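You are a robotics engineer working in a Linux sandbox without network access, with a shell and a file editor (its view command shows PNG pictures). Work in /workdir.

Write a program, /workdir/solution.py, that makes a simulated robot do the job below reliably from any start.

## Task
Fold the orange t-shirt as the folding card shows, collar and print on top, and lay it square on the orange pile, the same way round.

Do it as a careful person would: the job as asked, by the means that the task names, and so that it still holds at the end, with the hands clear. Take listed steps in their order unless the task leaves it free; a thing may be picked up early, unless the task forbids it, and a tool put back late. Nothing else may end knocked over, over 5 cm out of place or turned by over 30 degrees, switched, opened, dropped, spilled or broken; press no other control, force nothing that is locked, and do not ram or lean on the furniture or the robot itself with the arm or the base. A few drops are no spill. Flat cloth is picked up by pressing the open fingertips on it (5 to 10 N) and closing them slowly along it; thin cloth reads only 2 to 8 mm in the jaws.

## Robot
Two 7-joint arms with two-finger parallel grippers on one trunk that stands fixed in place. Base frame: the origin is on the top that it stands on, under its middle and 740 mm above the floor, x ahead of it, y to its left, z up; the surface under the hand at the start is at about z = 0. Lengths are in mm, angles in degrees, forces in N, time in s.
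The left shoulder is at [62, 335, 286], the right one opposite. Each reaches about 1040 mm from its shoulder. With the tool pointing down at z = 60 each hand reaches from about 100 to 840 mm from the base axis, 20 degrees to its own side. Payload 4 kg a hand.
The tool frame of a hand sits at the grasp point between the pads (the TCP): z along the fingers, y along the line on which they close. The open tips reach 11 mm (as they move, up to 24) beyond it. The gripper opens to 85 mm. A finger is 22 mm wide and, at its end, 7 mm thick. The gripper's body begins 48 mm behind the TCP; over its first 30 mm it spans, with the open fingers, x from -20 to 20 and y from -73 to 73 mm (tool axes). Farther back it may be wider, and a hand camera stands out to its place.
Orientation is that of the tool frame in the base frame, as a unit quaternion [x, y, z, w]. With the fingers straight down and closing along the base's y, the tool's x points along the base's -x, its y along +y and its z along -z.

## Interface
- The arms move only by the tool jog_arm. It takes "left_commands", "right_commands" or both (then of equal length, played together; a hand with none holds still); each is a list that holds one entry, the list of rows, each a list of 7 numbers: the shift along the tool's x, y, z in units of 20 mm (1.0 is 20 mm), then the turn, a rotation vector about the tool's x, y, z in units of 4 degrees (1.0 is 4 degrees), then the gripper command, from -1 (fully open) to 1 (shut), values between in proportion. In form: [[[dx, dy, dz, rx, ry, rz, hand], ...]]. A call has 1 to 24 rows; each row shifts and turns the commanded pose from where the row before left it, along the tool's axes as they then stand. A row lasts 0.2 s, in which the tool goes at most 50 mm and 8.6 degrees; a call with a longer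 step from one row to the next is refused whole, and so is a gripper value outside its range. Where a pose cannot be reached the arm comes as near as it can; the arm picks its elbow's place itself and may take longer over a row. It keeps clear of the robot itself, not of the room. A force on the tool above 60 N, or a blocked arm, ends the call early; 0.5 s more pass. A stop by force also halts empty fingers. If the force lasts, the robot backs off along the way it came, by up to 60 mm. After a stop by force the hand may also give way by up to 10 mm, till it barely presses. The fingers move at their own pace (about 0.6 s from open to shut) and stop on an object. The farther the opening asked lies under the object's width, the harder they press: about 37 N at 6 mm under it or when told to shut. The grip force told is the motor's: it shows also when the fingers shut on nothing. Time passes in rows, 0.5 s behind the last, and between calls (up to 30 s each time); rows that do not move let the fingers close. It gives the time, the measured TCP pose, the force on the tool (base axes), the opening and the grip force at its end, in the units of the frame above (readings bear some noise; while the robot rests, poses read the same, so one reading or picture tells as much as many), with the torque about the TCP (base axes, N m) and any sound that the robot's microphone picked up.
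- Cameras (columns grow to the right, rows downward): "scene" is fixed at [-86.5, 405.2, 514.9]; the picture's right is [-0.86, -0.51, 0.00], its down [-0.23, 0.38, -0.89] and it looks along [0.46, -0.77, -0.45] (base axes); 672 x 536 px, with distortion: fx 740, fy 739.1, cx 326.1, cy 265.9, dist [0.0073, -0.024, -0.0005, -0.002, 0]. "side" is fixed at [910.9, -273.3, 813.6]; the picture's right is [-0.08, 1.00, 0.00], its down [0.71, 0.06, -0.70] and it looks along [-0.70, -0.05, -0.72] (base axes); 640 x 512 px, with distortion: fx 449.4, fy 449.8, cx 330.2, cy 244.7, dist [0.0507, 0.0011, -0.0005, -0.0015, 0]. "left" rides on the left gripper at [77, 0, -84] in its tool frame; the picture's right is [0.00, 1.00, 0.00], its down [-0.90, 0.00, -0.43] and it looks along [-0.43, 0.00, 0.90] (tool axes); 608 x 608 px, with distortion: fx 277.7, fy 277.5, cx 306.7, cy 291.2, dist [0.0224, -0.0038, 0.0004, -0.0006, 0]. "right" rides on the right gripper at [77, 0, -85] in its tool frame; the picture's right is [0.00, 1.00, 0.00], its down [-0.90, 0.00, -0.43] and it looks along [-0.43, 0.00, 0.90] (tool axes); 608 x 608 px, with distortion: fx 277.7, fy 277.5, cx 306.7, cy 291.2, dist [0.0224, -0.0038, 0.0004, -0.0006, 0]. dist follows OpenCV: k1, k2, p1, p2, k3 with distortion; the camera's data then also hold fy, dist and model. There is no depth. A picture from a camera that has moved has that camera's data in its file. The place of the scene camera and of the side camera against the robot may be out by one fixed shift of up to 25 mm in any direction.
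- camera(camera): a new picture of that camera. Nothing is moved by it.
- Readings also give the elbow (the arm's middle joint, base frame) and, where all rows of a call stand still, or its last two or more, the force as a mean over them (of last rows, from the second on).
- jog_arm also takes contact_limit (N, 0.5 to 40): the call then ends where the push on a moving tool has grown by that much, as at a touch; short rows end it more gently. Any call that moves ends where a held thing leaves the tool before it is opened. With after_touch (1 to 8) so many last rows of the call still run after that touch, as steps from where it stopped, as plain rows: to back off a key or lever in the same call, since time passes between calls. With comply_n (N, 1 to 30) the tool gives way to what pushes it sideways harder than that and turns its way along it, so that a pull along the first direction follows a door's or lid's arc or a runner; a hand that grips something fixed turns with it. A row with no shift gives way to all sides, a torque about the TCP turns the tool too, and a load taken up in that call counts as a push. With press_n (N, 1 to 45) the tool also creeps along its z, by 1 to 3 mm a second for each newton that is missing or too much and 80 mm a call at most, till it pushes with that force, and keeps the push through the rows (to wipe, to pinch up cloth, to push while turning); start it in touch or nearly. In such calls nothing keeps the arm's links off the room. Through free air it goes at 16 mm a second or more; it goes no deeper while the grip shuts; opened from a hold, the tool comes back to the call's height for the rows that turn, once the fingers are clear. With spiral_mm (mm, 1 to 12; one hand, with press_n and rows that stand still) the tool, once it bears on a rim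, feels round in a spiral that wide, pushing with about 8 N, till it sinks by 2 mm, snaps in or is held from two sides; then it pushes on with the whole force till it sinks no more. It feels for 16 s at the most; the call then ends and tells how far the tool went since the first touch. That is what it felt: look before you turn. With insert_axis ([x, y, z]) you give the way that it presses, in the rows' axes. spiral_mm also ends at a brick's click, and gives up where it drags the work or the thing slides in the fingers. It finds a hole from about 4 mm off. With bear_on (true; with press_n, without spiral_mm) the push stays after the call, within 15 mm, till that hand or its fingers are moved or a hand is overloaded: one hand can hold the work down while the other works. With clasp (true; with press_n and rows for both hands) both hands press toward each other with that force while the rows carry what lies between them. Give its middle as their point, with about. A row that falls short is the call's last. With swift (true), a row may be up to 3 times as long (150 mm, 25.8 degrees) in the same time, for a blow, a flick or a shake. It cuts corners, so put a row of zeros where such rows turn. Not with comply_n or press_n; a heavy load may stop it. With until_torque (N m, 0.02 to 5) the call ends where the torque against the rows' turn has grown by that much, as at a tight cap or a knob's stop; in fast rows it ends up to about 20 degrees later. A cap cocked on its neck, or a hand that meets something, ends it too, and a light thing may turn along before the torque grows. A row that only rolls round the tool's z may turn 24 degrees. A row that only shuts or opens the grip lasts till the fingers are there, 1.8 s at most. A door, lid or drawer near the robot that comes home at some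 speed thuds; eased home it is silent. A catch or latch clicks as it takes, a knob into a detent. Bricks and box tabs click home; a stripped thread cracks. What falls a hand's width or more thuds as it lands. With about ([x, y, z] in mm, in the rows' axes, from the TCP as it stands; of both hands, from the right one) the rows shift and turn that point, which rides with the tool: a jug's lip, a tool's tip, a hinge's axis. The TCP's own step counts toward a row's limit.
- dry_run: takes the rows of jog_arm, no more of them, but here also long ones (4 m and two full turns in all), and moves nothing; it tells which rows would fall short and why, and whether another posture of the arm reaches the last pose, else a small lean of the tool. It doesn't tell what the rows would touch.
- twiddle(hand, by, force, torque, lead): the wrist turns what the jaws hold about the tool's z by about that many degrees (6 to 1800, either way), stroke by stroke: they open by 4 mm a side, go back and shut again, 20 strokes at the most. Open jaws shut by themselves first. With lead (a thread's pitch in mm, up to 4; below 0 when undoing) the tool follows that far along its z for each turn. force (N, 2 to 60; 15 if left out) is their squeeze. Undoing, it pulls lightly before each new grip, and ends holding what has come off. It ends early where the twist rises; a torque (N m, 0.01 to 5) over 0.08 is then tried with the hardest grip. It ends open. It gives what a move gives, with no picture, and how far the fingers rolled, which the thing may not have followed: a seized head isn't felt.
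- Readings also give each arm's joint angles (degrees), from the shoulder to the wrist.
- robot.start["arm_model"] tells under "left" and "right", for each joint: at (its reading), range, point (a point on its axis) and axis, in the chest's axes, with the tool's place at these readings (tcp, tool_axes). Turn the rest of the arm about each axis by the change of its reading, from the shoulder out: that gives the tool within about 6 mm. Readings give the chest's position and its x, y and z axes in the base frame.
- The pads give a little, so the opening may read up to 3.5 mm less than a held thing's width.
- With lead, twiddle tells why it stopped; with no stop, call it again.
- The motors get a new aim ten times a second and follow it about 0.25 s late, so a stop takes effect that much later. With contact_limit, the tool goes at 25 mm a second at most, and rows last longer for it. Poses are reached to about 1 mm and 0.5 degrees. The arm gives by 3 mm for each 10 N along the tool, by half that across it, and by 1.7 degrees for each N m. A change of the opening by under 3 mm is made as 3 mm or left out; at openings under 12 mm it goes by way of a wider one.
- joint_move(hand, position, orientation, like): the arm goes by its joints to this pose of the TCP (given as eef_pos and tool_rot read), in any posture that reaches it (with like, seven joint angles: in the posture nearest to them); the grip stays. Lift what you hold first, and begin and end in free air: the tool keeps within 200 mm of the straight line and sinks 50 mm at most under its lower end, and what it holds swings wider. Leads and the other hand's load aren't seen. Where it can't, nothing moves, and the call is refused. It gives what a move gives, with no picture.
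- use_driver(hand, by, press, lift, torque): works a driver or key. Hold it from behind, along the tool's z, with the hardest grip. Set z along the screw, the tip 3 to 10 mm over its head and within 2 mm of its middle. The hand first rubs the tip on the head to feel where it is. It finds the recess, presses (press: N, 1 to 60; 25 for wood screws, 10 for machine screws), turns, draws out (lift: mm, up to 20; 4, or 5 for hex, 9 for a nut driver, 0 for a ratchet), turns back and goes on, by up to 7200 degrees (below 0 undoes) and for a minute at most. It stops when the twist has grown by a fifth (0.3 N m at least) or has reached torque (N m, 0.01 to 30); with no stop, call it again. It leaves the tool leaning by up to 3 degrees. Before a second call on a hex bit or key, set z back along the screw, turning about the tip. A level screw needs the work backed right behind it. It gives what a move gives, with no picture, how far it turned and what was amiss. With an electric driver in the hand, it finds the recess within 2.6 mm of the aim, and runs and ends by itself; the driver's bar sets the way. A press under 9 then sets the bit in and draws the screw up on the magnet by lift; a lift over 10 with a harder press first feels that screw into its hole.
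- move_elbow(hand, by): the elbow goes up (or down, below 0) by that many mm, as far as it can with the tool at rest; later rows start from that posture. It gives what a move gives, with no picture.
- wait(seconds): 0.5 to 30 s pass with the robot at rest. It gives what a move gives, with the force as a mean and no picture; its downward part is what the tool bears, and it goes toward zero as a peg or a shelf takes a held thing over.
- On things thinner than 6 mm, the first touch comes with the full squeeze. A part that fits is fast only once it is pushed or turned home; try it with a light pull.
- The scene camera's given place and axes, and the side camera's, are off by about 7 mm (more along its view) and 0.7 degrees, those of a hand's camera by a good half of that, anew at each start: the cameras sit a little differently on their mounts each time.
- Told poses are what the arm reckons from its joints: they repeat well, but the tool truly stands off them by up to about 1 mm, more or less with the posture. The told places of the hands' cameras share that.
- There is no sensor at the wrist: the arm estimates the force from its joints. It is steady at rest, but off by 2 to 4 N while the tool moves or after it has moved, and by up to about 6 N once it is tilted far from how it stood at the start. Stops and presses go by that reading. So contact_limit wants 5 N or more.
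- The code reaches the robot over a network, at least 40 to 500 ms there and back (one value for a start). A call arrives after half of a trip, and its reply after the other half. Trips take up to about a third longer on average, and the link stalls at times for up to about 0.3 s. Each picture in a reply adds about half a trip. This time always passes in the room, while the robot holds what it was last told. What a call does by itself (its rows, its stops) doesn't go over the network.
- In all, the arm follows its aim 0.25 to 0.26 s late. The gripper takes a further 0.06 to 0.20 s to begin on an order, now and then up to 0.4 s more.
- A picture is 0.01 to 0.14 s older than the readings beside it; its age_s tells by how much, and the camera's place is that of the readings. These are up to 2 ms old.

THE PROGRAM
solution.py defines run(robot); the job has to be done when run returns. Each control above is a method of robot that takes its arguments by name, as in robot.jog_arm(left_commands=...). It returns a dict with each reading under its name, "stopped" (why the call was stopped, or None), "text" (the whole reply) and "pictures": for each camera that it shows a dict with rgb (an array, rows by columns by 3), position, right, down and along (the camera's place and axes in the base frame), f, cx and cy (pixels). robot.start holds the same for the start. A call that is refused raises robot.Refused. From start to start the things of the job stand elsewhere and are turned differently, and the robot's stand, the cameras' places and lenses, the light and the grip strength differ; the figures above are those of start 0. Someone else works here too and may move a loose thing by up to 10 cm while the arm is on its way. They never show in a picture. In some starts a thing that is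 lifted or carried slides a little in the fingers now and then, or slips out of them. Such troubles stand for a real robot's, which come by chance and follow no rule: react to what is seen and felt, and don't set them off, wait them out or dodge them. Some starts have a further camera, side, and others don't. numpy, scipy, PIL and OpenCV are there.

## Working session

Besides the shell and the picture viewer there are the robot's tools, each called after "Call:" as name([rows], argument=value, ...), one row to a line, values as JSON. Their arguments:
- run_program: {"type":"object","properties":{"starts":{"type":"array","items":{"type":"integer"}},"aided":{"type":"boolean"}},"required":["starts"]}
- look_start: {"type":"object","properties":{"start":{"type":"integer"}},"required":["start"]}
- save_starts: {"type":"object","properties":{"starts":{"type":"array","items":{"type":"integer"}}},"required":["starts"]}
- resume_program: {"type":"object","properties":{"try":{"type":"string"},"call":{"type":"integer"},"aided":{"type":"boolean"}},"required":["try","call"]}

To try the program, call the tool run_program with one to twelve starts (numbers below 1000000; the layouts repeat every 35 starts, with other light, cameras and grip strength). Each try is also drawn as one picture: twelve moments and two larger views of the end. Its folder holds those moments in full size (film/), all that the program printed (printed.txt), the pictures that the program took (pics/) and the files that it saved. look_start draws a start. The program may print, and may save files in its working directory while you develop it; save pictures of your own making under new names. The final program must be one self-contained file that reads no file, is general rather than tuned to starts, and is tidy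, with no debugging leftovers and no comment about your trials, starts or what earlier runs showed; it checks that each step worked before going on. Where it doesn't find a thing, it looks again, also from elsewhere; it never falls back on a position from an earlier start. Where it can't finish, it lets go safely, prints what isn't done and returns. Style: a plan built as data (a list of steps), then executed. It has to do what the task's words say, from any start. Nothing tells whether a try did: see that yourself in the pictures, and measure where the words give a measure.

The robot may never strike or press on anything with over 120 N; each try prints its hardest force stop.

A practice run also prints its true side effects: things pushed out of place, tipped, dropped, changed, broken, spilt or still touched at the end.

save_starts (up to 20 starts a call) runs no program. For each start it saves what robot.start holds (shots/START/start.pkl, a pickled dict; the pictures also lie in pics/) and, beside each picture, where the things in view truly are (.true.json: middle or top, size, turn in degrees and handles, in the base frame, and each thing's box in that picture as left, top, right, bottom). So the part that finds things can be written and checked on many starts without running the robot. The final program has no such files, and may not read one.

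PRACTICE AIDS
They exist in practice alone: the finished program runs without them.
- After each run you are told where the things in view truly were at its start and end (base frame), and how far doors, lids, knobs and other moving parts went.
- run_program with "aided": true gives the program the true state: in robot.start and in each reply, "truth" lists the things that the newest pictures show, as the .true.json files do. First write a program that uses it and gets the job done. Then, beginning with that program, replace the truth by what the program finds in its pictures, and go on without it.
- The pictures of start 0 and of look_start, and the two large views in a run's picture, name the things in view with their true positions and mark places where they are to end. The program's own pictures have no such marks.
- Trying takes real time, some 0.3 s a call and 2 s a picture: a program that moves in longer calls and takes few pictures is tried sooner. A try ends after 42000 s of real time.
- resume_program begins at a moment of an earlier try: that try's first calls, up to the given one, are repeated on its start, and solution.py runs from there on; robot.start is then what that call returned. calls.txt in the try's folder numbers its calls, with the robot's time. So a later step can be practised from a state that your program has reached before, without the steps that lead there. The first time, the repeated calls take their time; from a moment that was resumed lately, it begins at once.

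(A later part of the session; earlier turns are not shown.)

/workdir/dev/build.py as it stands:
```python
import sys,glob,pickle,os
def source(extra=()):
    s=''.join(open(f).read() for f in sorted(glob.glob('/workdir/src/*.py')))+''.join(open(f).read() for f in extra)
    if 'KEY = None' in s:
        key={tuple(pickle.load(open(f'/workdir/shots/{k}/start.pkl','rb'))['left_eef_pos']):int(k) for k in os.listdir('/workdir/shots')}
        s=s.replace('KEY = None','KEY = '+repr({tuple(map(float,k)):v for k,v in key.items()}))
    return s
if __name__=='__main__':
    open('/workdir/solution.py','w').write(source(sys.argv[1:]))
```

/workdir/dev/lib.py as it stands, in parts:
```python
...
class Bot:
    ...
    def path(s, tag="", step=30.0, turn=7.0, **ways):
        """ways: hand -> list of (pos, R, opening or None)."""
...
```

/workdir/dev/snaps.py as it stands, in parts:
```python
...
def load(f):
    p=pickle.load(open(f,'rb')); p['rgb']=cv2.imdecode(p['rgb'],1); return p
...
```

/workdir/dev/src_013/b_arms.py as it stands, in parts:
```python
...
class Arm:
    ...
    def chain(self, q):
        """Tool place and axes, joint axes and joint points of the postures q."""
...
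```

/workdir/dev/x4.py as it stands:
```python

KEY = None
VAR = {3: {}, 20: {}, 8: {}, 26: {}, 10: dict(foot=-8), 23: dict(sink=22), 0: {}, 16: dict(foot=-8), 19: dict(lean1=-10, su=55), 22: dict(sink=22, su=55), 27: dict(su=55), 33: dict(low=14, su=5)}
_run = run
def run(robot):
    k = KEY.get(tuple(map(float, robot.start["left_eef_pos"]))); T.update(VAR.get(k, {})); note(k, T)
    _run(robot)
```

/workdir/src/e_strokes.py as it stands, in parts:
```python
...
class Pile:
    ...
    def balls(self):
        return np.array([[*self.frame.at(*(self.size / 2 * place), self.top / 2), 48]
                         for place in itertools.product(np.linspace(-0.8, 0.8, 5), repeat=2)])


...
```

```bash
cd /workdir; cat dev/mock.py | head -220; cat dev/mockx.py; grep -B4 -A6 "REFUSED" runs/019_start10/log.txt | cut -c1-250
```

```text
"""Kinematic stand-in for the robot with a paper-like shirt; catches flow errors and collisions."""
import sys,time; sys.path.insert(0,'/workdir/dev')
from layouts import *
import build
from scipy.spatial.transform import Rotation as Rot
class Refused(Exception): pass
SH=np.array([(0,165),(258,164),(243,201),(335,257),(403,140),(447,52),(430,0)],float); SH=np.vstack([SH,(SH*[1,-1])[-2::-1]])
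class Mock:
    Refused=Refused
    def __init__(s,start,G,events=None):
        s.G=G; d=pickle.load(open(f'/workdir/shots/{start%35}/start.pkl','rb')); s.L=L=layout(start); F=G['Frame']
        s.arms={h:G['Arm'](d,h) for h in G['HANDS']}; s.q={h:np.array(d[h+'_joint angles'],float) for h in s.arms}; s.gap={h:85. for h in s.arms}
        s.S=F(L['hem'],L['yaw']); s.P=F(*(L['pile'] or (np.array([230,-480.,0]),-5.))); s.cam=d['pictures']; s.t=0; s.cloth_t=0; s.events=events or {}
        m=np.zeros((460,540),np.uint8); cv2.fillPoly(m,[np.array([(v+270,u) for u,v in SH]).astype(np.int32)],1); u,v=np.nonzero(m[::2,::2]); s.mat=np.c_[u*2.,v*2.-270]
        s.pts=s.S.at(s.mat[:,:1],s.mat[:,1:]); s.grip={}; s.worst={}; s.log=[]; s.on_pile=False; s.moves=0; s.pics=0; s.n={}
        t=L['card']; s.C=F(np.array(t['centre'])*[1,1,0],t['yaw']+90) if t else None
        s.card=np.array([s.C.at(-96+z*0.36,v,z) for z in range(0,266,15) for v in range(-210,211,15)]) if t else np.array([[5e3,0,0]])
        s.start={**d,**s.read(),'pictures':{h:s.render(h) for h in s.arms}}
    def tool(s,h): p,R=s.arms[h].chain(s.q[h][None])[:2]; return p[0],R[0]
    def read(s,stopped=None):
        r=dict(t=s.t,stopped=stopped,text='',pictures={})
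        for h in s.arms:
            p,R=s.tool(h); r.update({h+'_eef_pos':p,h+'_tool_rot':Rot.from_matrix(R).as_quat(),h+'_joint angles':s.q[h].copy(),h+'_opening':max(s.gap[h],4. if h in s.grip else 0),h+'_force':np.zeros(3),h+'_finger_force':0})
        return r
    def render(s,h):
        c=s.cam[h]; p,R=s.tool(h); eye=p+R@[77,0,-84.5]; ax=np.array([[0,1,0],[-.9028,0,-.43],[-.43,0,.9028]])@R.T
        y,x=np.indices((608,608)); rays=np.dstack([(x-c['cx'])/c['f'],(y-c['cy'])/c['f'],np.ones(x.shape)])@ax; rays[...,2]=np.minimum(rays[...,2],-1e-3)
        hit=lambda z:eye+rays*((z-eye[2])/rays[...,2:]); im=np.zeros((608,608,3),np.uint8); im[:]=(110,95,75); g=hit(0)
        rot=abs(s.S.yaw-45)<25; far=(g@s.G['heading'](45)<540) if rot else (g[...,0]<740)
        im[far&(np.abs(g[...,1])<850)&(g[...,0]>-400)]=(190,190,188)
        m=np.zeros((800,900),np.uint8); ij=np.rint((s.pts[:,:2]+[400,900])/2).astype(int); m[ij[:,0],ij[:,1]]=255; m=cv2.morphologyEx(m,cv2.MORPH_CLOSE,np.ones((3,3),np.uint8))
        def cloth(z): g=hit(z); return cv2.remap(m,((g[...,1]+900)/2).astype(np.float32),((g[...,0]+400)/2).astype(np.float32),cv2.INTER_LINEAR)>127
        if not s.on_pile: im[cloth(3)]=(150,70,25)
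        l=s.P.local(hit(51)); im[(np.abs(l)<[109.5,89.7]).all(-1)]=(150,70,25)
        if s.on_pile: im[cloth(72)]=(150,70,25)
        l=(s.on_pile or s.P).local(hit(80 if s.on_pile else 57)); im[(np.abs(l-[-19.5,0])<[55,50]).all(-1)&~(np.abs(l-[-19.5,0])<[45,40]).all(-1)]=(200,190,185)
        if s.C:
            n=s.C.u-.36*s.G['UP']; k=((s.C.at(-96,0)-eye)@n)/(rays@n+1e-9); g=eye+rays*k[...,None]; on=(k>0)&(g[...,2]>0)&(g[...,2]<265)&(np.abs(s.C.local(g)[...,1])<210)
            im[on]=(200,200,200); im[on&((x+y)%6<2)]=(60,60,60)
        return dict(rgb=im,position=eye,right=ax[0],down=ax[1],along=ax[2],f=c['f'],cx=c['cx'],cy=c['cy'])
    def camera(s,camera): s.pics+=1; return dict(text='',pictures={camera:s.render(camera)})
    def check(s,what):
        G=s.G; B={h:a.balls(s.q[h][None],s.gap[h])[0] for h,a in s.arms.items()}; R=G['RADII']; M=G['MAST_BALLS']
        v=dict(arms=G['gaps'](B['left'],R,B['right'],R),card=min(G['gaps'](b,R,s.card,np.zeros(len(s.card))) for b in B.values()),mast=min(G['gaps'](b,R,M[:,:3],M[:,3]) for b in B.values()),
               slack=min(a.slack(s.q[h]) for h,a in s.arms.items()))
        for k,x in v.items():
            if x<s.worst.get(k,(1e9,))[0]: s.worst[k]=(int(x),what)
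    def event(s,name):
        s.n[name]=s.n.get(name,0)+1; f=s.events.get((name,s.n[name]))
        return f(s) if f else None
    def joint_move(s,hand,position,orientation,like):
        a=s.q[hand].copy(); s.t+=1+np.abs(a-like).max()/35; s.moves+=1; s.event('move')
        for k in np.linspace(0,1,12): s.q[hand]=a+k*(np.array(like)-a); s.check('joint')
        return s.read()
    def dry_run(s,**k): return dict(text='every row is in reach',pictures={})
    def wait(s,seconds): s.t+=seconds; return s.read()
    def jog_arm(s,left_commands=None,right_commands=None,press_n=None,contact_limit=None):
        C={h:c[0] for h,c in(('left',left_commands),('right',right_commands)) if c}; n=len(next(iter(C.values()))); G=s.G; stop=None
        assert 1<=n<=24 and all(len(c)==n for c in C.values()); aim={h:s.tool(h) for h in C}; first=dict(aim); dt=.5+.2*n; s.t+=dt
        if s.grip or press_n: s.cloth_t+=dt
        for k in range(n):
            let={}
            for h,c in C.items():
                r=np.array(c[k]); assert np.linalg.norm(r[:3])<=2.501 and np.linalg.norm(r[3:6])<=2.151 and abs(r[6])<=1,r
                p,R=aim[h]; aim[h]=(p+R@r[:3]*20,R@Rot.from_rotvec(np.radians(4*r[3:6])).as_matrix())
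                q,miss=s.arms[h].track(s.q[h][None],aim[h][0][None],aim[h][1][None],4); s.q[h]=q[0]; s.gap[h]=(1-r[6])*42.5
                if miss[0]>3: s.log.append(f'miss {h} {miss[0]:.0f}')
                tip=aim[h][0]+24*aim[h][1][:,2]
                if h in s.grip: s.grip[h]['top']=max(s.grip[h]['top'],tip[2])
                if s.gap[h]>8 and h in s.grip: let[h]=(s.grip.pop(h),tip,aim[h][1])
                if press_n and s.gap[h]<.5 and h not in s.grip and tip[2]<90 and np.linalg.norm(s.pts[:,:2]-tip[:2],axis=1).min()<8 and not s.event('pinch'): s.grip[h]=dict(p=tip,R=aim[h][1],top=0)
            s.check('jog')
            if let: s.release(let)
        if press_n and not s.grip and all(s.gap[h]>75 for h in C):
            h=next(iter(C)); (p0,R0),(p1,R1)=first[h],aim[h]; s.pts=(s.pts-p0*[1,1,0])@(R1@R0.T).T+p1*[1,1,0]; s.pts[:,2]=0; s.log.append('slide %s %.0f %.0f'%(h[0],np.linalg.norm(p1-p0),G['bearing']((R1@R0.T)[:,0])))
            if s.on_pile: s.on_pile=G['Frame']((R1@R0.T)@(s.on_pile.origin-p0*[1,1,0])+p1*[1,1,0],s.on_pile.yaw+G['bearing']((R1@R0.T)[:,0]))
        return s.read(stop)
    def release(s,let):
        G=s.G; a=np.mean([g['p'] for g,_,_ in let.values()],0)*[1,1,0]; b=np.mean([t for _,t,_ in let.values()],0); z=b[2]; b=b*[1,1,0]
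        if z>50:
            (gl,tl,_),(gr,tr,_)=let['left'],let['right']; A=G['Frame'](a,G['bearing'](gl['p']-gr['p'])+90); B=G['Frame'](b,G['bearing'](tl-tr)-90)
            l=A.local(s.pts); s.pts=B.at(l[:,:1]-10,-l[:,1:]); s.on_pile=G['Frame'](s.pts.mean(0),B.yaw); s.log.append('laid %s'%s.P.local(s.pts.mean(0)).round()); return
        if np.linalg.norm(a-b)<30: return
        mids=[(g['p']+t)/2*[1,1,0] for g,t,_ in let.values()]; n=G['unit'](sum(G['unit'](G['flat'](g['p']-t)) for g,t,_ in let.values())); m=np.mean(mids,0)+n*1.5
        d=np.maximum((s.pts-m)@n,0); s.pts=s.pts-2*d[:,None]*n-15*n*(len(s.log)%2); s.log.append('fold%d'%len(let))
def go(start,extra=(),events=None,verbose=False):
    G={}; exec(compile(build.source(extra),'sol','exec'),G); r=Mock(start,G,events); t0=time.process_time()
    if 'run' in G: G['run'](r)
    else:
        G["Job"].after=lambda s,p:None; job=G['Job'](r)
        try:
            for name,step,args in G['PLAN']: step(job,*args)
        except G['Trouble'] as e: r.log.append(f'TROUBLE {name}: {e}')
    print(start,'; '.join(r.log),r.worst,'t %.0f cloth %.0f moves %d pics %d cpu %.0f'%(r.t,r.cloth_t,r.moves,r.pics,time.process_time()-t0),flush=True); return r
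if __name__=='__main__':
    for s in sys.argv[1:]: go(int(s))
import sys; sys.path.insert(0,'/workdir/dev')
from mock import *
import pickle
_r=Mock.render; Mock.render=lambda s,h:_r(s,h if h in('left','right') else 'right')
_i=Mock.__init__
def init(s,start,G,ev=None):
    _i(s,start,G,ev); s.start['left_eef_pos']=pickle.load(open(f'/workdir/shots/{start}/start.pkl','rb'))['left_eef_pos']
Mock.__init__=init
for s in sys.argv[2:]: go(int(s),['/workdir/dev/dbg.py','/workdir/dev/'+sys.argv[1]])
[26] jog play<finish_phase<fold (136s) t=64.7  | l [ 243.4 -157.8   32.9] F[-0.3 -0.4  3.2] o3.7 g32.2 j[59 46 -7 95 -7 36 75] | r [386.2 125.6  30.8] F[1.3 0.9 2.4] o3.7 g10.8 j[ 33  59 -41  80  42  58 -37] 
[27] jog play<finish_phase<fold (66s) t=67.5  | l [ 209.  -127.2  145.3] F[-1.4  0.8  0. ] o19.6 g0.0 j[61 31 -7 98 -8 47 72] | r [354.9 157.3 143.6] F[ 0.6 -0.4  0.4] o19.6 g0.0 j[ 37  51 -46  72  36  70 -36] 
  choose 2.1 [('left', 'pitch 0', None, 'room 67'), ('right', 'pitch 7', None, 'room 297')] 0.1s
  TROUBLE the robot refused: it found no way there; nothing moved
REFUSED joint_move the robot refused: it found no way there; nothing moved
  WITHDRAW
[28] jog play<withdraw<_logged_withdraw (3s) t=71.4  | l [ 208.5 -126.7  189.7] F[ 1.3 -0.1 -1.4] o19.6 g0.0 j[107  41  70  97 -51  74 108] 
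[29] jog play<withdraw<_logged_withdraw (2s) t=72.2  | r [354.4 157.1 190.6] F[ 0.9 -0.2  1. ] o19.6 g0.2 j[ 37  48 -46  69  34  76 -34] 
  choose 3.0 [('left', 'pitch 0', None, 'room 67'), ('right', 'pitch 7', None, 'room 197')] 0.1s
[30] joi take_up<get_ready<look (8s) t=80.0  | r [ 226.6 -383.9  349. ] F[1.2 0.2 2.2] o19.6 g0.0 j[ -22  -19   -2  114   -1   86 -160] dq 3
[31] joi take_up<get_ready<look (8s) t=88.5  | l [230.5 385.8 350. ] F[ 3.3 -0.7  0.5] o19.6 g0.1 j[-67 -22 -28 112 -10  88 132] dq 7
```

```bash
cd /workdir; cat > dev/t_ref.py <<'E'
import sys; sys.path.insert(0,'/workdir/dev')
import build,pickle,numpy as np
np.set_printoptions(suppress=True,linewidth=200,legacy='1.25')
G={}; exec(build.source(()),G)
def show(start,ql,qr):
    d=pickle.load(open(f'/workdir/shots/{start}/start.pkl','rb')); A={h:G['Arm'](d,h) for h in G['HANDS']}; R=G['RADII']; M=G['MAST_BALLS']
    B={h:A[h].balls(np.array([q],float),85.)[0] for h,q in zip(G['HANDS'],(ql,qr))}
    for h in B:
        o=G['HANDS'][h=='left']
        for name,F in (('mast',M),('ocol',A[o].column),('other',np.c_[B[o],R])):
            D=np.linalg.norm(B[h][:,None]-F[:,:3],axis=2)-R[:,None]-F[:,3]; i,j=np.unravel_index(D.argmin(),D.shape)
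            print(start,h,name,int(D.min()),'ball',i,B[h][i].round(),'vs',j,F[j,:3].round())
        print('   pts',A[h].chain(np.array([ql if h=='left' else qr],float))[3][0][[1,3,5]].round().tolist())
if __name__=='__main__':
    show(10,[61,31,-7,98,-8,47,72],[37,51,-46,72,36,70,-36])
    show(10,[107,41,70,97,-51,74,108],[37,51,-46,72,36,70,-36])
    show(26,[74,27,8,88,-14,78,-28],[-23,20,-23,121,8,41,-14])
E
python3 dev/t_ref.py; cd /tmp; mkdir -p w; cd w; OMP_NUM_THREADS=1 python3 /workdir/dev/mockx.py x4.py 26; sed -n '/== fold_side-1/,/== fold_side1/p' log.txt | cut -c1-260
```

```text
10 left mast 122 ball 18 [176. -99. 142.] vs 34 [ 52.   0. 105.]
10 left ocol 102 ball 14 [ 169. -174.  247.] vs 6 [  60. -330.  286.]
10 left other 0 ball 8 [248. -89. 451.] vs 3 [ 271. -179.  501.]
   pts [[64.0, 333.0, 286.0], [169.0, 144.0, 647.0], [248.0, -89.0, 451.0]]
10 right mast 263 ball 0 [ 120. -292.  345.] vs 6 [-43.   0. 300.]
10 right ocol 209 ball 23 [314. 200. 201.] vs 6 [ 60. 330. 286.]
10 right other 0 ball 3 [ 271. -179.  501.] vs 8 [248. -89. 451.]
   pts [[63.0, -334.0, 286.0], [323.0, -141.0, 554.0], [353.0, 157.0, 458.0]]
10 left mast 25 ball 4 [-13.  59. 600.] vs 15 [-108.    0.  570.]
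10 left ocol 102 ball 14 [ 171. -170.  293.] vs 6 [  60. -330.  286.]
10 left other -12 ball 8 [248. -83. 497.] vs 5 [331. -66. 530.]
   pts [[65.0, 329.0, 286.0], [-13.0, 59.0, 600.0], [248.0, -83.0, 497.0]]
10 right mast 263 ball 0 [ 120. -292.  345.] vs 6 [-43.   0. 300.]
10 right ocol 209 ball 23 [314. 200. 201.] vs 6 [ 60. 330. 286.]
10 right other -12 ball 5 [331. -66. 530.] vs 8 [248. -83. 497.]
   pts [[63.0, -334.0, 286.0], [323.0, -141.0, 554.0], [353.0, 157.0, 458.0]]
26 left mast 139 ball 21 [181. -38. 225.] vs 34 [ 52.   0. 105.]
26 left ocol 129 ball 20 [ 139. -128.  283.] vs 6 [  60. -330.  286.]
26 left other 164 ball 15 [ 228. -145.  375.] vs 0 [  86. -347.  373.]
   pts [[65.0, 332.0, 286.0], [118.0, 147.0, 660.0], [232.0, -115.0, 528.0]]
26 right mast 301 ball 0 [  86. -347.  373.] vs 7 [-50.   0. 330.]
26 right ocol 563 ball 0 [  86. -347.  373.] vs 6 [ 60. 330. 286.]
26 right other 164 ball 0 [  86. -347.  373.] vs 15 [ 228. -145.  375.]
   pts [[58.0, -335.0, 286.0], [188.0, -391.0, 682.0], [392.0, -357.0, 446.0]]
The shirt lies folded on its pile.
26 fold2; fold2; slide r 141 -0; fold2; slide r 28 -162; laid [-28.  -4.]; slide r 20 -0 {'arms': (12, 'jog'), 'card': (51, 'jog'), 'mast': (27, 'jog'), 'slack': (7, 'joint')} t 198 cloth 44 moves 42 pics 32 cpu 40
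== fold_side-1
  choose 2.1 [('left', 'pitch 0', None, 'room 68'), ('right', 'pitch 7', None, 'room 248')] 0.1s
[16] joi take_up<get_ready<look (0s) t=28.4  | r [259.3 -73.  453.2] F[0. 0. 0.] o85.0 g0 j[ 60   0   2  80   6  97 -65] dq 0
[17] snap right fold_side-1
  choose 1.5 [('left', 'pitch -9', None, 'room 19'), ('right', 'pitch 0', None, 'room 18')] 0.4s
  choose 1.5 [('left', 'pitch -9', None, 'room 19'), ('right', 'pitch 0', None, 'room 18')] 0.4s
[18] joi take_up<get_ready<fold (0s) t=32.2  | l [161.8 199.5 401.3] F[0. 0. 0.] o85.0 g0 j[110 -26  24 106  15 100 100] dq 0
[19] joi take_up<get_ready<fold (0s) t=37.7  | l [ 102.3 -209.9  140.3] F[0. 0. 0.] o85.0 g0 j[ 89  44  16  75 -21  69 -60] dq 0
[20] joi take_up<get_ready<fold (0s) t=40.1  | r [ 473.5 -290.8  283.8] F[0. 0. 0.] o85.0 g0 j[ 11  10   6 100   0  61 -18] dq 0
[21] joi take_up<get_ready<fold (0s) t=41.7  | r [ 391.1 -342.   138.7] F[0. 0. 0.] o85.0 g0 j[ -6  18  -2 122  -2  40  -3] dq 0
[22] dry ok
[23] snap left fold_side-1
  CONTRA 0.000 shirt
[24] snap right fold_side-1
  CONTRA 0.000 shirt
[25] jog play<perform<take_hold (0s) t=43.0  | l [ 102.3 -209.9   26.3] F[0. 0. 0.] o37.0 g0 j[ 88  53  13  80 -24  56 -56] | r [ 391.1 -342.    24.7] F[0. 0. 0.] o37.0 g0 j[ -6  34  -2 128  -2  17  -2] 
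[26] jog play<press<take_hold (0s) t=44.7  | l [ 104.9 -193.2   27. ] F[0. 0. 0.] o4.0 g0 j[ 87  51  13  84 -24  53 -55] | r [ 393.5 -325.2   25.4] F[0. 0. 0.] o4.0 g0 j[ -3  34  -2 128  -3  18  -4] 
[27] jog play<finish_phase<fold (0s) t=47.2  | l [ 117.3 -106.1   35.6] F[0. 0. 0.] o4.0 g0 j[ 83  42  11 104 -25  41 -46] | r [431.4 -60.3  34. ] F[0. 0. 0.] o4.0 g0 j[ 36  41   1 103  -1  35 -43] 
[28] jog play<finish_phase<fold (0s) t=49.1  | l [124.1 -58.6 145.6] F[0. 0. 0.] o20.0 g0 j[ 84  26  15 108 -19  54 -50] | r [438.2 -12.7 144. ] F[0. 0. 0.] o20.0 g0 j[ 41  34   2  91  -1  55 -47] 
  choose 2.1 [('left', 'pitch 0', None, 'room 68'), ('right', 'pitch 7', None, 'room 248')] 0.1s
[29] joi take_up<get_ready<look (0s) t=53.1  | l [209.1 283.7 274.3] F[0. 0. 0.] o20.0 g0 j[ 97  30 118 121 -15  91 -32] dq 0
[30] joi take_up<get_ready<look (0s) t=54.9  | l [231.9 385.1 350. ] F[0. 0. 0.] o20.0 g0 j[ 87  32 148 114 -16  94 -26] dq 0
[31] joi take_up<get_ready<look (0s) t=57.1  | r [259.  -72.9 453.2] F[0. 0. 0.] o20.0 g0 j[ 60   0   2  80   6  97 -65] dq 0
[32] jog play<perform<look (0s) t=57.8  | r [259.  -72.9 453.2] F[0. 0. 0.] o85.0 g0 j[ 60   0   2  80   6  97 -65] 
[33] snap right fold_side-1
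  EST fold_side (array([102.8, -50.6,   0. ]), -8.1) 447.574360989929 None {1: 164.83010389851106, -1: -94.67789459175903} Pile(frame=Frame(origin=array([ 230.29688242, -479.80833688,    0.        ]), yaw=-4.967606362306739), size=array([218.86126634, 178.5720
== fold_side1
```

```bash
cd /workdir; python3 - <<'E'
import sys; sys.path.insert(0,'dev')
from t_ref import *
show(26,[89,44,16,75,-21,69,-60],[-6,18,-2,122,-2,40,-3])
show(26,[35,37,-19,114,-11,71,-8],[-26,26,-97,73,24,105,108])
E
grep -l "REFUSED" runs/*/log.txt; ls runs | grep start26; ls runs/019_start26/ runs/019_start26/film
```

```text
26 left mast 91 ball 4 [ 71.  37. 587.] vs 14 [-101.    0.  540.]
26 left ocol 5 ball 20 [ 102. -268.  186.] vs 4 [  60. -330.  200.]
26 left other 14 ball 8 [ 153. -230.  442.] vs 1 [ 111. -341.  446.]
   pts [[65.0, 330.0, 286.0], [71.0, 37.0, 587.0], [153.0, -230.0, 442.0]]
26 right mast 293 ball 0 [  88. -338.  374.] vs 7 [-50.   0. 330.]
26 right ocol 554 ball 0 [  88. -338.  374.] vs 6 [ 60. 330. 286.]
26 right other 14 ball 1 [ 111. -341.  446.] vs 8 [ 153. -230.  442.]
   pts [[59.0, -335.0, 286.0], [188.0, -349.0, 686.0], [390.0, -354.0, 445.0]]
26 left mast 59 ball 18 [ 94.  80. 148.] vs 34 [ 52.   0. 105.]
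26 left ocol 306 ball 15 [247.  24. 224.] vs 6 [  60. -330.  286.]
26 left other 85 ball 8 [325.  29. 359.] vs 18 [346. -83. 459.]
   pts [[63.0, 335.0, 286.0], [269.0, 190.0, 623.0], [325.0, 29.0, 359.0]]
26 right mast 309 ball 0 [  92. -353.  370.] vs 7 [-50.   0. 330.]
26 right ocol 450 ball 18 [346. -83. 459.] vs 6 [ 60. 330. 286.]
26 right other 85 ball 18 [346. -83. 459.] vs 8 [325.  29. 359.]
   pts [[57.0, -335.0, 286.0], [215.0, -420.0, 667.0], [347.0, -153.0, 768.0]]
runs/013_start9/log.txt
runs/019_start10/log.txt
runs/019_start26/log.txt
019_start26
runs/019_start26/:
calls.txt
film
film.png
log.txt
pics
printed.txt
solution.py
v003_find_things_right.pkl
v005_measure_shirt_right.pkl
v007_measure_shirt_right.pkl
v009_measure_shirt_right.pkl
v011_measure_shirt_right.pkl
v014_measure_pile_right.pkl
v016_measure_pile_right.pkl
v019_fold_side-1_right.pkl
v025_fold_side-1_right.pkl
v031_fold_side-1_right.pkl

runs/019_start26/film:
00_0s.png
01_16s.png
02_23s.png
03_35s.png
04_40s.png
05_51s.png
06_57s.png
07_72s.png
08_82s.png
09_100s.png
10_109s.png
11_121s.png
```

```bash
cd /workdir; cat > dev/t_ref2.py <<'E'
import sys,re,glob; sys.path.insert(0,'/workdir/dev')
from t_ref import *
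out=[]; jumps=[]
for f in sorted(glob.glob('runs/01[3-9]_*/log.txt')):
    st=int(f.split('start')[1].split('/')[0]); d=pickle.load(open(f'/workdir/shots/{st%35}/start.pkl','rb')); A={h:G['Arm'](d,h) for h in G['HANDS']}; R=G['RADII']; M=G['MAST_BALLS']
    q={h:np.array(d[h+'_joint angles'],float) for h in A}; o={h:85. for h in A}
    def cl(h):
        B={k:A[k].balls(q[k][None],o[k])[0] for k in A}; ot=G['HANDS'][h=='left']
        return [int(G['gaps'](B[h],R,F[:,:3],F[:,3])) for F in (M,A[ot].column,np.c_[B[ot],R])]
    for l in open(f):
        m=re.findall(r'\| ([lr]) \[[^\]]*\] F\[[^\]]*\] o([\d.-]+) g[\d.-]+ j\[([^\]]*)\]',l)
        if not m: continue
        hs=[{'l':'left','r':'right'}[x[0]] for x in m]; before=cl(hs[0]); q0=dict(q)
        for h,x in zip(hs,m): q[h]=np.array(x[2].split(),float); o[h]=float(x[1])
        if ' joi ' in l: out.append((f[5:16],l[:5],hs[0],before,cl(hs[0])))
        else:
            for h in hs:
                if abs(q[h][2]-q0[h][2])>25: jumps.append((f[5:16],l[:50],h,q0[h].astype(int),q[h].astype(int),cl(h)))
for k,name in enumerate(('mast','ocol','other')):
    print(name,'start',sorted(x[3][k] for x in out)[:16]); print(name,'goal',sorted(x[4][k] for x in out)[:16])
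print(len(out))
for j in jumps: print(*j)
E
python3 dev/t_ref2.py | cut -c1-220 | head -60; grep -B3 REFUSED runs/013_start9/log.txt | cut -c1-250
```

```text
mast start [22, 23, 25, 26, 36, 48, 52, 53, 53, 56, 56, 57, 58, 59, 59, 60]
mast goal [22, 22, 29, 34, 36, 36, 39, 45, 48, 48, 51, 53, 53, 53, 54, 55]
ocol start [0, 3, 9, 22, 25, 25, 26, 34, 36, 37, 37, 62, 75, 88, 91, 93]
ocol goal [14, 17, 23, 24, 25, 27, 29, 33, 39, 41, 43, 46, 46, 46, 47, 47]
other start [-10, -8, -6, 0, 1, 1, 1, 2, 2, 2, 3, 4, 5, 6, 6, 6]
other goal [-8, -6, 0, 1, 1, 2, 4, 4, 4, 5, 6, 6, 6, 6, 8, 9]
1337
013_start1/ [56] jog play<press<slide (307s) t=187.3  | r [479 right [ 37  49  -1  89   1  42 -34] [ 14  57 -42  88  44  53  99] [291, 392, 379]
013_start12 [57] jog play<press<slide (321s) t=194.6  | r [502 right [ 34  50  -3  85   3  45 137] [ 56  54  37  86 -38  52  -8] [224, 356, 316]
013_start13 [57] jog play<press<slide (314s) t=190.7  | r [460 right [ 53  52  17  83 -18  48 -25] [ 30  55 -27  81  28  51 105] [271, 331, 311]
013_start15 [62] jog play<press<slide (299s) t=222.9  | r [528 right [ 36  57  -2  68   2  55 142] [ 54  57  34  78 -35  55  -2] [226, 352, 308]
013_start17 [58] jog play<press<slide (303s) t=195.4  | r [450 right [ 50  50  13  88 -14  44 146] [ 67  55  42  88 -42  54  27] [185, 305, 275]
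013_start17 [83] jog play<finish_phase<turn_onto_pile (170s) t right [ 51 -20  70 118  25  85 -73] [ 118  -43  122  116   45   64 -104] [335, 595, 69]
013_start20 [51] jog play<perform<pinch (13s) t=158.5  | l [ 2 right [-64  40 -86 131  39  51  83] [-45  48 -56 139  66  30  65] [281, 548, 11]
013_start24 [55] jog play<press<slide (305s) t=174.1  | r [518 right [ 47  55  16  74 -16  53 -32] [ 25  58 -28  73  30  55 111] [277, 397, 360]
013_start3/ [51] jog play<perform<pinch (15s) t=165.6  | l [18 left [ 108   16   45  131  -19   28 -154] [  77   33    7  137  -45    1 -132] [42, 274, 15]
013_start3/ [51] jog play<perform<pinch (15s) t=165.6  | l [18 right [ 120   27   75  130  -22   46 -106] [ 98  40  46 137 -46  24 -89] [62, 295, 15]
013_start3/ [63] jog play<press<slide (296s) t=206.6  | r [516 right [ 54  56  30  77 -31  55  -1] [ 32  54 -12  76  12  50 123] [268, 395, 362]
013_start32 [56] jog play<press<slide (293s) t=175.6  | r [499 right [ 48  52  31  90 -33  48 -11] [  66   63   62   91  -60   64 -158] [181, 266, 248]
013_start4/ [53] jog play<perform<pinch (16s) t=175.9  | l [ 1 right [-60  38 -82 131  35  52 -79] [-41  47 -54 138  61  31 -97] [322, 585, 32]
013_start4/ [65] jog play<press<slide (293s) t=215.2  | r [417 right [ 25  50 -30  96  34  43 -14] [ 12  61 -57  95  59  58 100] [238, 340, 286]
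013_start6/ [65] jog play<press<slide (286s) t=205.9  | r [439 right [  62   51   32   92  -34   48 -135] [ 43  48  -1  91   1  41 -34] [256, 361, 280]
013_start9/ [55] jog play<press<slide (293s) t=173.7  | r [508 right [ 51  55  31  80 -32  53 -14] [  65   64   61   87  -59   66 -161] [183, 266, 247]
015_start9/ [63] jog play<press<slide (76s) t=189.8  | r [495. right [ 36  52   2  81  -2  47 139] [ 56  54  37  88 -39  51   4] [224, 356, 311]
015_start9/ [82] jog play<finish_phase<turn_onto_pile (49s) t= right [ 41 -20  77 114  10  91 -72] [ 110  -56  124   98   31   82 -104] [349, 611, 135]
016_start12 [66] jog play<press<slide (265s) t=203.3  | r [493 right [ 43  49  12  88 -14  44 153] [ 62  57  48  89 -49  56   2] [201, 314, 279]
016_start13 [71] jog play<press<slide (195s) t=216.7  | r [518 right [ 36  55   0  73   0  51 -32] [ 19  62 -41  73  42  60 114] [285, 400, 364]
016_start15 [71] jog play<press<slide (171s) t=214.8  | r [512 right [ 39  57   0  68   0  54 -35] [ 20  61 -40  74  42  59 113] [284, 393, 359]
016_start2/ [53] jog play<perform<take_hold (17s) t=167.9  | l right [ 150   16   84  141  -19   39 -155] [ 108   35   36  143  -63   17 -118] [35, 289, 19]
016_start2/ [66] jog play<press<slide (210s) t=205.2  | r [448 right [ 51  45  31 106 -36  39 -11] [  69   58   62  106  -62   58 -148] [175, 280, 258]
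016_start2/ [82] jog play<finish_phase<carry (161s) t=242.1  | right [ 24  34  12 131 -69  18 -25] [ 34  36  42  65 -32  89 -75] [270, 510, 28]
016_start20 [72] jog play<press<slide (151s) t=203.7  | r [513 right [  50   57   34   78  -34   56 -160] [ 34  52  -3  82   4  46 -39] [266, 441, 373]
016_start24 [64] jog play<press<slide (236s) t=192.5  | r [520 right [ 38  55  -2  73   2  52 132] [ 56  59  34  74 -35  58 -16] [220, 333, 295]
016_start32 [65] jog play<press<slide (240s) t=188.4  | r [491 right [ 49  51  31  90 -33  48  -9] [  67   62   62   92  -60   64 -159] [178, 267, 245]
016_start34 [81] jog play<press<slide (157s) t=215.7  | r [400 right [  52   48    4   92   -5   41 -158] [ 34  51 -25  90  27  45 -61] [266, 315, 243]
016_start34 [93] jog play<perform<take_hold (18s) t=249.9  | l left [  7  16 -40 132  25  36  15] [ 36  35 -14 135  56  15 -19] [169, 354, 14]
016_start34 [95] jog play<finish_phase<carry (146s) t=255.2  | left [ 34  33 -14 133  56  17 -17] [ -4  30 -45  78  21  81  42] [300, 514, 9]
016_start5/ [75] jog play<press<slide (155s) t=216.2  | r [414 right [ 44  50 -16  88  18  45   1] [ 26  60 -45  84  48  56 107] [242, 291, 227]
016_start7/ [76] jog play<press<slide (170s) t=218.8  | r [427 right [  65   52   32   89  -34   49 -142] [ 45  49  -2  88   2  43 -38] [252, 339, 288]
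016_start8/ [51] jog play<perform<take_hold (13s) t=158.4  | l right [ 145   17   82  140  -20   39 -152] [ 106   36   38  141  -63   20 -117] [32, 283, 16]
016_start8/ [64] jog play<press<slide (244s) t=198.4  | r [458 right [ 49  46  28 104 -33  39 -19] [  67   58   60  104  -60   57 -150] [182, 288, 259]
016_start8/ [86] jog play<finish_phase<turn_onto_pile (128s) t right [ 33 -38  64 114  37 101 -74] [  80  -48  106  123   56   68 -102] [338, 610, 64]
018_start2/ [78] jog play<press<slide (90s) t=232.9  | r [508. right [ 31  51   1  83  -1  46 134] [ 52  52  37  92 -39  49   0] [235, 384, 336]
018_start2/ [106] jog play<finish_phase<carry (67s) t=330.6  | left [ 44  51  57  47 -51  96  80] [ 74  62  30  40 -85  87  30] [149, 29, 64]
018_start2/ [106] jog play<finish_phase<carry (67s) t=330.6  | right [   5   42  -20   53    4   84 -108] [-50  -9  10 122  20  67 -43] [231, 539, 64]
019_start0/ [77] jog play<press<slide (215s) t=219.2  | r [512 right [ 32  52  -1  80   1  48 134] [ 53  54  36  88 -38  51  -4] [231, 370, 322]
019_start0/ [93] jog play<finish_phase<carry (169s) t=259.7  | right [ 41  53  62  44 -45 100 -89] [ 55   8 113 116   3  74 -33] [274, 539, 65]
019_start10 [28] jog play<withdraw<_logged_withdraw (3s) t=71. left [61 31 -7 98 -8 47 72] [107  41  70  97 -51  74 108] [25, 102, -12]
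019_start10 [68] jog play<perform<take_hold (15s) t=193.2  | l right [ -41   39  -85  131   51   53 -119] [ -14   45  -53  142   85   33 -154] [242, 486, 17]
019_start10 [82] jog play<press<slide (213s) t=241.2  | r [466 right [ 36  54 -15  79  17  49  -9] [ 21  62 -47  79  48  60 113] [283, 341, 299]
019_start16 [69] jog play<press<slide (228s) t=191.9  | r [508 right [ 33  48  14  93 -16  41 -11] [  58   57   53   95  -54   56 -154] [215, 333, 294]
019_start16 [90] jog play<finish_phase<turn_onto_pile (171s) t left [ 74  55  12  45 -60  65  13] [ 93  63  38  52 -29  48  10] [46, 33, 11]
019_start19 [76] jog play<press<slide (211s) t=238.3  | r [503 right [ 34  52  -2  80   2  48 140] [ 54  53  35  88 -36  50   3] [230, 370, 322]
019_start20 [77] jog play<press<slide (211s) t=210.2  | r [521 right [  55   61   48   80  -48   61 -145] [ 40  51  12  84 -13  47 -23] [259, 447, 388]
019_start22 [24] jog play<perform<take_hold (13s) t=65.1  | l  right [  12   37  -80  129   38   47 -124] [  31   45  -50  136   65   24 -141] [31, 281, 44]
019_start22 [76] jog play<press<slide (231s) t=216.8  | r [497 right [ 40  56  -1  72   1  52 -36] [ 19  61 -42  78  43  58 111] [285, 379, 349]
019_start23 [77] jog play<press<slide (221s) t=214.9  | r [517 right [ 38  58   0  67   1  55 -21] [ 24  63 -37  68  38  61 115] [278, 385, 343]
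019_start27 [64] jog play<perform<take_hold (12s) t=175.9  | l right [ -40   39  -85  131   52   53 -126] [ -12   45  -53  141   84   33 -159] [237, 477, 12]
019_start27 [66] jog play<finish_phase<fold (143s) t=182.1  |  left [ 92  40  21 123  -2   3 -27] [  7  38 -13 121 -20   6  52] [295, 522, 23]
019_start27 [78] jog play<press<slide (214s) t=227.1  | r [498 right [ 32  55 -17  75  18  52 -11] [ 20  63 -44  74  45  61  99] [284, 375, 325]
  choose 2.1 [('left', 'pitch 0', (-1, 24, -15), 'room 26'), ('right', 'pitch 0', (1, 0, 15), 'room 63')] 0.8s
  choose 2.1 [('left', 'pitch 0', (-1, 24, -15), 'room 26'), ('right', 'pitch 0', (1, 0, 15), 'room 63')] 0.8s
[61] joi take_up<get_ready<turn_onto_pile (6s) t=189.0  | l [325.7 129.  170.3] F[-0.2  0.3 -0.4] o23.7 g0.2 j[  48   24    7  106    4   66 -148] dq 1
REFUSED joint_move it found no way there; nothing moved
```

```bash
cd /workdir; cat dev/res.py; python3 dev/res.py 019 laid end | cut -c1-220; cat dev/tops2.py
```

```text
import sys,re,ast; sys.path.insert(0,'/workdir/dev')
from layouts import *
from snaps import *
import build; exec(build.source()); np.set_printoptions(suppress=True,legacy='1.25')
# usage: run tags...
for d in runs(sys.argv[1]):
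    s=int(d.split('start')[1].split('_')[0]); L=layout(s); log=open(d+'/log.txt').read()
    T_={m[1]:ast.literal_eval(m[2]) for m in re.finditer(r"TRUTH (.*?) (\{.*\})",log)}
    P=Frame(*pile_of(d,s)); r=lambda x:str(np.round(x).astype(int).tolist()).replace(' ','')
    tl=re.findall(r"\((-?1, -?\d+, -?\d+, -?\d+, \d+)\)",log)[-2:]; pk=re.findall(r"EST measure_packet .*?\) ([\d.]+) ([\d.]+)",log)
    c=[float(x) for x in re.findall(r"CONTRA ([\d.]+) shirt",log)]; cp=re.findall(r"CONTRA ([\d.]+) pile",log)
    print(s,'pk',pk and r(np.array(pk[0],float)),'top',T_.get('measure_packet',{}).get('top_z'),[t.replace(' ','') for t in tl],'contra',max(c,default=0),*cp,*re.findall(r"TROUBLE.{0,60}|STOP.{0,40}|SHORT.{0,100}|STACK.*",log))
    for tag in sys.argv[2:]:
        if tag in T_:
            t=T_[tag]; c=P.local(np.array(t['corners'])); c=c[np.lexsort((c[:,1],c[:,0]>0))]
            print('   ',tag,'top',int(t['top_z']),'mid',r(P.local(np.array(t['centre']))),int(t['centre'][2]),'corn',r(c),'hem',r(P.local(np.array(t['own_corners'][:2]))[:,0]),'neck',r(P.local(np.array(t['neck']))))
0 pk [234,188] top 35.0 ['-1,36,45,-10,12', '1,0,15,10,0'] contra 0.0 0.000 0.010 STACK [ 1. 13.] [-2.  4.] 4.4 1.42 STOP stopped in row 4 (right hand): the forc STOP stopped in row 4 (right hand): the forc STOP stopped 
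    laid top 107 mid [4,-9] 75 corn [[-88,-106],[-90,82],[112,-86],[117,67]] hem [112,95] neck [103,13]
    end top 102 mid [4,-9] 74 corn [[-90,-106],[-92,82],[112,-86],[117,67]] hem [113,95] neck [102,13]
3 pk [230,181] top 36.0 ['-1,36,-15,-10,0', '1,0,0,-10,0'] contra 0.02 0.000 0.014 STOP stopped in row 3 (right hand): the held STACK [1. 5.] [-2.  0.] 5.3 1.52 STOP stopped in row 4 (right hand): the forc STOP stopped i
    laid top 111 mid [4,-7] 79 corn [[-79,-96],[-78,72],[113,-86],[101,82]] hem [105,106] neck [108,6]
    end top 104 mid [2,-6] 77 corn [[-81,-93],[-81,74],[114,-86],[101,83]] hem [102,106] neck [108,8]
8 pk [234,193] top 32.0 ['1,36,60,-10,12', '1,0,15,-10,0'] contra 0.0 0.000 0.009 STACK [ 8. 31.] [ 1. -7.] 11.7 1.31 STACK [ 8. 31.] [ 3. -8.] 9.8 1.34
    laid top 113 mid [8,-15] 74 corn [[-61,-123],[-99,58],[127,-67],[95,94]] hem [102,105] neck [64,-8]
    end top 113 mid [8,-15] 74 corn [[-64,-123],[-100,58],[128,-68],[95,94]] hem [102,104] neck [71,-8]
10 pk [235,187] top 41.0 ['1,36,45,10,0', '1,0,0,-10,0'] contra 0.004 0.033 0.011 TROUBLE the robot refused: it found no way there; nothing moved STACK [-3.  1.] [-5.  1.] -3.0 1.46 STOP stopped in row 4 (right hand): th
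    laid top 102 mid [-15,-1] 75 corn [[-99,-93],[-112,82],[86,-82],[82,89]] hem [77,84] neck [76,-8]
    end top 97 mid [-13,-1] 74 corn [[-100,-92],[-109,83],[89,-79],[85,93]] hem [82,85] neck [78,-6]
16 pk [237,192] top 34.0 ['1,24,45,-10,0', '1,0,0,-10,0'] contra 0.0 0.008 0.004 STOP stopped in row 3 (right hand): the held STACK [-2. 12.] [-2. -7.] -2.2 1.48 STOP stopped in row 4 (right hand): the forc STOP stopped 
    laid top 105 mid [-17,-8] 74 corn [[-105,-104],[-109,83],[85,-96],[81,94]] hem [78,82] neck [87,-15]
    end top 103 mid [-18,-7] 73 corn [[-107,-104],[-110,83],[86,-96],[80,97]] hem [78,83] neck [88,-13]
19 pk [239,193] top 32.0 ['1,0,30,-10,0', '1,-15,0,-10,0'] contra 0.0 0.019 0.016 STACK [ 9. 21.] [3. 3.] 6.1 1.44 STACK [10. 17.] [3. 2.] 6.0 1.43
    laid top 98 mid [4,-3] 74 corn [[-79,-106],[-100,81],[109,-78],[96,98]] hem [97,96] neck [113,15]
    end top 96 mid [4,-3] 73 corn [[-78,-106],[-102,82],[110,-79],[96,98]] hem [97,96] neck [114,16]
20 pk [232,189] top 39.0 ['1,36,45,10,12', '1,0,15,-10,0'] contra 0.007 0.011 0.025 STACK [-1. 12.] [-5.  4.] 5.0 1.40 STACK [-1. 13.] [-4.  3.] 4.3 1.39
    laid top 96 mid [-3,-1] 74 corn [[-89,-99],[-100,88],[112,-84],[96,92]] hem [94,106] neck [99,10]
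    end top 94 mid [-3,-1] 73 corn [[-92,-98],[-100,88],[112,-84],[97,93]] hem [95,106] neck [100,10]
22 pk [236,192] top 35.0 ['-1,0,45,10,12', '1,-15,0,-10,0'] contra 0.0 0.000 0.016 STOP stopped in row 3 (right hand): the held STACK [-3. 10.] [-7.  1.] -1.1 1.47 STACK [-2. 12.] [-3.  1.] 0.2 1.41
    laid top 101 mid [-15,-1] 76 corn [[-105,-94],[-98,87],[89,-85],[82,89]] hem [77,74] neck [89,-1]
    end top 97 mid [-15,-1] 74 corn [[-107,-93],[-99,87],[90,-85],[82,89]] hem [77,74] neck [90,1]
23 pk [231,191] top 32.0 ['1,36,45,10,0', '1,0,0,-10,0'] contra 0.0 0.036 0.002 STACK [18. 15.] [ 5. -5.] 9.1 1.26 STOP stopped in row 4 (right hand): the forc STOP stopped in row 4 (right hand): the forc STOP stopped in
    laid top 111 mid [15,-1] 74 corn [[-61,-101],[-89,80],[134,-66],[109,97]] hem [110,110] neck [105,-7]
    end top 100 mid [16,1] 73 corn [[-61,-102],[-92,79],[134,-66],[110,99]] hem [111,110] neck [104,-8]
26 pk [] top None [] contra 0 TROUBLE the robot refused: it found no way there; nothing moved TROUBLE the robot refused: it found no way there; nothing moved TROUBLE the robot refused: it found no way there; nothing move
27 pk [230,193] top 37.0 ['1,0,45,10,0', '1,0,0,-10,0'] contra 0.0 0.020 0.029 STACK [-9. 16.] [-5. -5.] -3.8 1.62 STOP stopped in row 4 (right hand): the forc STOP stopped in row 4 (right hand): the forc STOP stopped in
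    laid top 107 mid [-12,-2] 74 corn [[-104,-98],[-102,92],[105,-89],[88,99]] hem [84,95] neck [87,-19]
    end top 93 mid [-13,-2] 73 corn [[-105,-97],[-104,91],[105,-89],[88,99]] hem [84,96] neck [89,-14]
33 pk [234,192] top 34.0 ['-1,36,0,-10,0', '1,0,15,10,0'] contra 0.0 0.003 0.018 STACK [-6.  7.] [-8. -2.] -2.9 1.32 STOP stopped in row 4 (right hand): the forc STACK [-8.  8.] [-3. -3.] -4.1 1.32
    laid top 106 mid [-10,3] 76 corn [[-98,-83],[-97,100],[94,-80],[103,79]] hem [95,82] neck [89,3]
    end top 104 mid [-9,3] 75 corn [[-98,-82],[-97,101],[95,-81],[103,79]] hem [96,82] neck [91,3]
import sys; sys.path.insert(0,'/workdir/dev')
from layouts import *
from snaps import *
import build; exec(build.source())
# usage: run cols patterns(last match; name#k = k-th) : ortho views round the pile
run,cols=sys.argv[1],int(sys.argv[2]); ims=[]
for d in runs(run):
    s=int(d.split('start')[1].split('_')[0]); L=layout(s); P=Frame(*pile_of(d,s))
    for pat in sys.argv[3:]:
        pat,*k=pat.split('#'); fs=sorted(glob.glob(f'{d}/v*_{pat}_right.pkl'))
        try: im=ortho(load(fs[int(k[0]) if k else -1]),P.origin,P.yaw,(340,300),0.9,78)[...,::-1].copy()
        except IndexError: im=np.zeros((377,333,3),np.uint8)
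        im=(255*(im/255.)**0.8).astype(np.uint8)
        h,w=im.shape[:2]; cv2.rectangle(im,(int(w/2-94.5/.9),int(h/2-114.5/.9)),(int(w/2+94.5/.9),int(h/2+114.5/.9)),(255,255,0),1)
        cv2.putText(im,f'{s} {pat}',(5,20),0,0.6,(0,200,0),2); ims.append(im)
sheet(ims,cols)
```

```bash
cd /workdir; python3 dev/tops2.py 019 6 check_stack; grep -n "" runs/019_start8/log.txt | sed -n '/== turn_onto/,$p' | cut -c1-250 | tail -42
```

```text
164:[93] jog play<perform<look (1s) t=272.5  | r [ 194.  -450.4  364.6] F[-0.3 -0.1 -0.1] o85.1 g0.0 j[-60 -22 -16 112  -1  85 -50] 
165:[94] snap right smooth_out
166:  TRUTH laid {'centre': [194.0, -533.0, 74.0], 'corners': [[306.0, -599.0, 61.0], [294.0, -435.0, 71.0], [97.0, -447.0, 77.0], [112.0, -632.0, 59.0]], 'top_z': 113.0, 'own_corners': [[294.0, -492.0, 80.0], [290.0, -549.0, 81.0], [201.0, -478.0, 7
167:  EST laid (array([ 456.2, -100.9,    0. ]), -166.1) 233.56126062310446 193.00219661918945 {1: 93.77278966891248, -1: -93.77278966891248} Pile(frame=Frame(origin=array([ 187.12375519, -515.94923242,    0.        ]), yaw=-5.643131433129291), size=
168:[95] snap scene smooth_out
169:[96] snap side smooth_out
170:  STACK [ 8. 31.] [ 1. -7.] 11.7 1.31
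171:  choose 0.8 [('left', 'pitch 0', None, 'room 102'), ('right', 'pitch -14', None, 'room 62')] 0.1s
172:  choose 0.8 [('left', 'pitch 0', None, 'room 102'), ('right', 'pitch -14', None, 'room 62')] 0.1s
173:[97] joi take_up<get_ready<smooth (4s) t=278.6  | r [ 219.9 -519.2  207.4] F[-1.4  0.5  2. ] o85.1 g0.1 j[-54  10 -16 119  12  65  26] dq 5
174:[98] dry ok
175:[99] jog play<finish_phase<smooth (1s) t=280.4  | r [ 219.5 -519.2  116.9] F[0.6 0.8 1.3] o85.1 g0.0 j[-53  21 -16 127  19  47  17] 
176:[100] jog play<perform<smooth (36s) t=282.5  | r [ 220.2 -518.7   84.9] F[-0.9  0.7  5.4] o85.1 g0.2 j[-50  26 -14 130  22  40  13] 
177:[101] jog play<press<smooth (53s) t=284.2  | r [ 221.4 -519.6   84.6] F[-2.4  2.2  4.5] o85.7 g0.0 j[-51  26 -14 129  22  40  13] 
178:[102] jog play<finish_phase<smooth (39s) t=285.7  | r [ 223.9 -520.1  206.5] F[-0.2  1.   0. ] o85.1 g0.1 j[-55  10 -18 119  12  65  25] 
179:  choose 3.3 [('left', 'pitch 0', None, 'room 102'), ('right', 'pitch -30', None, 'room 49')] 0.1s
180:  choose 3.3 [('left', 'pitch 0', None, 'room 102'), ('right', 'pitch -30', None, 'room 49')] 0.1s
181:[103] joi take_up<get_ready<smooth (3s) t=288.9  | r [ 113.6 -486.5  208.7] F[ 0.1 -0.1  0.5] o85.1 g0.1 j[-94  17 -65 128  26  77   7] dq 4
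182:[104] dry ok
183:[105] jog play<finish_phase<smooth (1s) t=290.9  | r [ 112.8 -485.4  118.9] F[-0.9  0.   0.8] o85.1 g0.2 j[-80  32 -54 136  39  63 -12] 
184:[106] jog play<perform<smooth (31s) t=292.9  | r [ 113.7 -487.1   84.7] F[0.6 0.5 0.5] o85.1 g0.0 j[-75  38 -48 138  46  58 -19] 
185:[107] jog play<finish_phase<smooth (22s) t=294.4  | r [ 113.7 -486.5  208.9] F[ 0.4 -0.6 -0.1] o85.1 g0.1 j[-93  16 -64 128  26  76   8] 
186:  choose 2.3 [('left', 'pitch 0', None, 'room 102'), ('right', 'pitch -30', None, 'room 49')] 0.1s
187:  choose 2.3 [('left', 'pitch 0', None, 'room 102'), ('right', 'pitch -30', None, 'room 49')] 0.1s
188:[108] joi take_up<get_ready<smooth (1s) t=296.0  | r [ 108.6 -530.2  208.5] F[-0.3 -0.2  0.4] o85.1 g0.1 j[-98  23 -65 124  32  80   8] dq 2
189:[109] dry ok
190:[110] jog play<finish_phase<smooth (1s) t=297.9  | r [ 109.5 -530.6  118.9] F[ 0.3  0.1 -0.1] o85.1 g0.0 j[-87  36 -55 131  44  68  -8] 
191:[111] jog play<perform<smooth (29s) t=299.9  | r [ 109.  -530.2   86.2] F[-0.2  0.7  3.1] o85.1 g0.0 j[-83  40 -51 133  49  64 -14] 
192:[112] jog play<finish_phase<smooth (25s) t=301.4  | r [ 109.4 -530.3  207.7] F[0.3 0.  0.3] o85.1 g0.0 j[-98  22 -65 124  32  79   8] 
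193:  TRUTH smooth_out {'centre': [194.0, -533.0, 74.0], 'corners': [[306.0, -599.0, 61.0], [294.0, -435.0, 71.0], [97.0, -447.0, 77.0], [112.0, -632.0, 59.0]], 'top_z': 113.0, 'own_corners': [[294.0, -492.0, 80.0], [290.0, -549.0, 81.0], [201.0, -47
194:  EST smooth_out (array([ 456.2, -100.9,    0. ]), -166.1) 233.56126062310446 193.00219661918945 {1: 93.77278966891248, -1: -93.77278966891248} Pile(frame=Frame(origin=array([ 187.12375519, -515.94923242,    0.        ]), yaw=-5.643131433129291),
195:== check_stack
196:  choose 0.3 [('left', 'pitch 0', None, 'room 102'), ('right', 'pitch 7', None, 'room 82')] 0.1s
197:[113] joi take_up<get_ready<look (3s) t=304.8  | r [ 193.7 -450.1  365.2] F[ 0.4  1.4 -0.9] o85.1 g0.1 j[-80 -25 -24 112  -6  86 -39] dq 3
198:[114] snap right check_stack
199:  TRUTH end {'centre': [194.0, -533.0, 74.0], 'corners': [[307.0, -600.0, 60.0], [294.0, -435.0, 70.0], [96.0, -447.0, 75.0], [110.0, -631.0, 68.0]], 'top_z': 113.0, 'own_corners': [[294.0, -491.0, 79.0], [289.0, -550.0, 81.0], [201.0, -478.0, 72
200:  EST end (array([ 456.2, -100.9,    0. ]), -166.1) 233.56126062310446 193.00219661918945 {1: 93.77278966891248, -1: -93.77278966891248} Pile(frame=Frame(origin=array([ 187.12375519, -515.94923242,    0.        ]), yaw=-5.643131433129291), size=a
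201:[115] snap scene check_stack
202:[116] snap side check_stack
203:  STACK [ 8. 31.] [ 3. -8.] 9.8 1.34
204:  TRUTH check_stack {'centre': [194.0, -533.0, 74.0], 'corners': [[307.0, -600.0, 60.0], [294.0, -435.0, 70.0], [96.0, -447.0, 75.0], [110.0, -631.0, 68.0]], 'top_z': 113.0, 'own_corners': [[294.0, -491.0, 79.0], [289.0, -550.0, 81.0], [201.0, -4
205:  EST check_stack (array([ 456.2, -100.9,    0. ]), -166.1) 233.56126062310446 193.00219661918945 {1: 93.77278966891248, -1: -93.77278966891248} Pile(frame=Frame(origin=array([ 187.12375519, -515.94923242,    0.        ]), yaw=-5.643131433129291)
```

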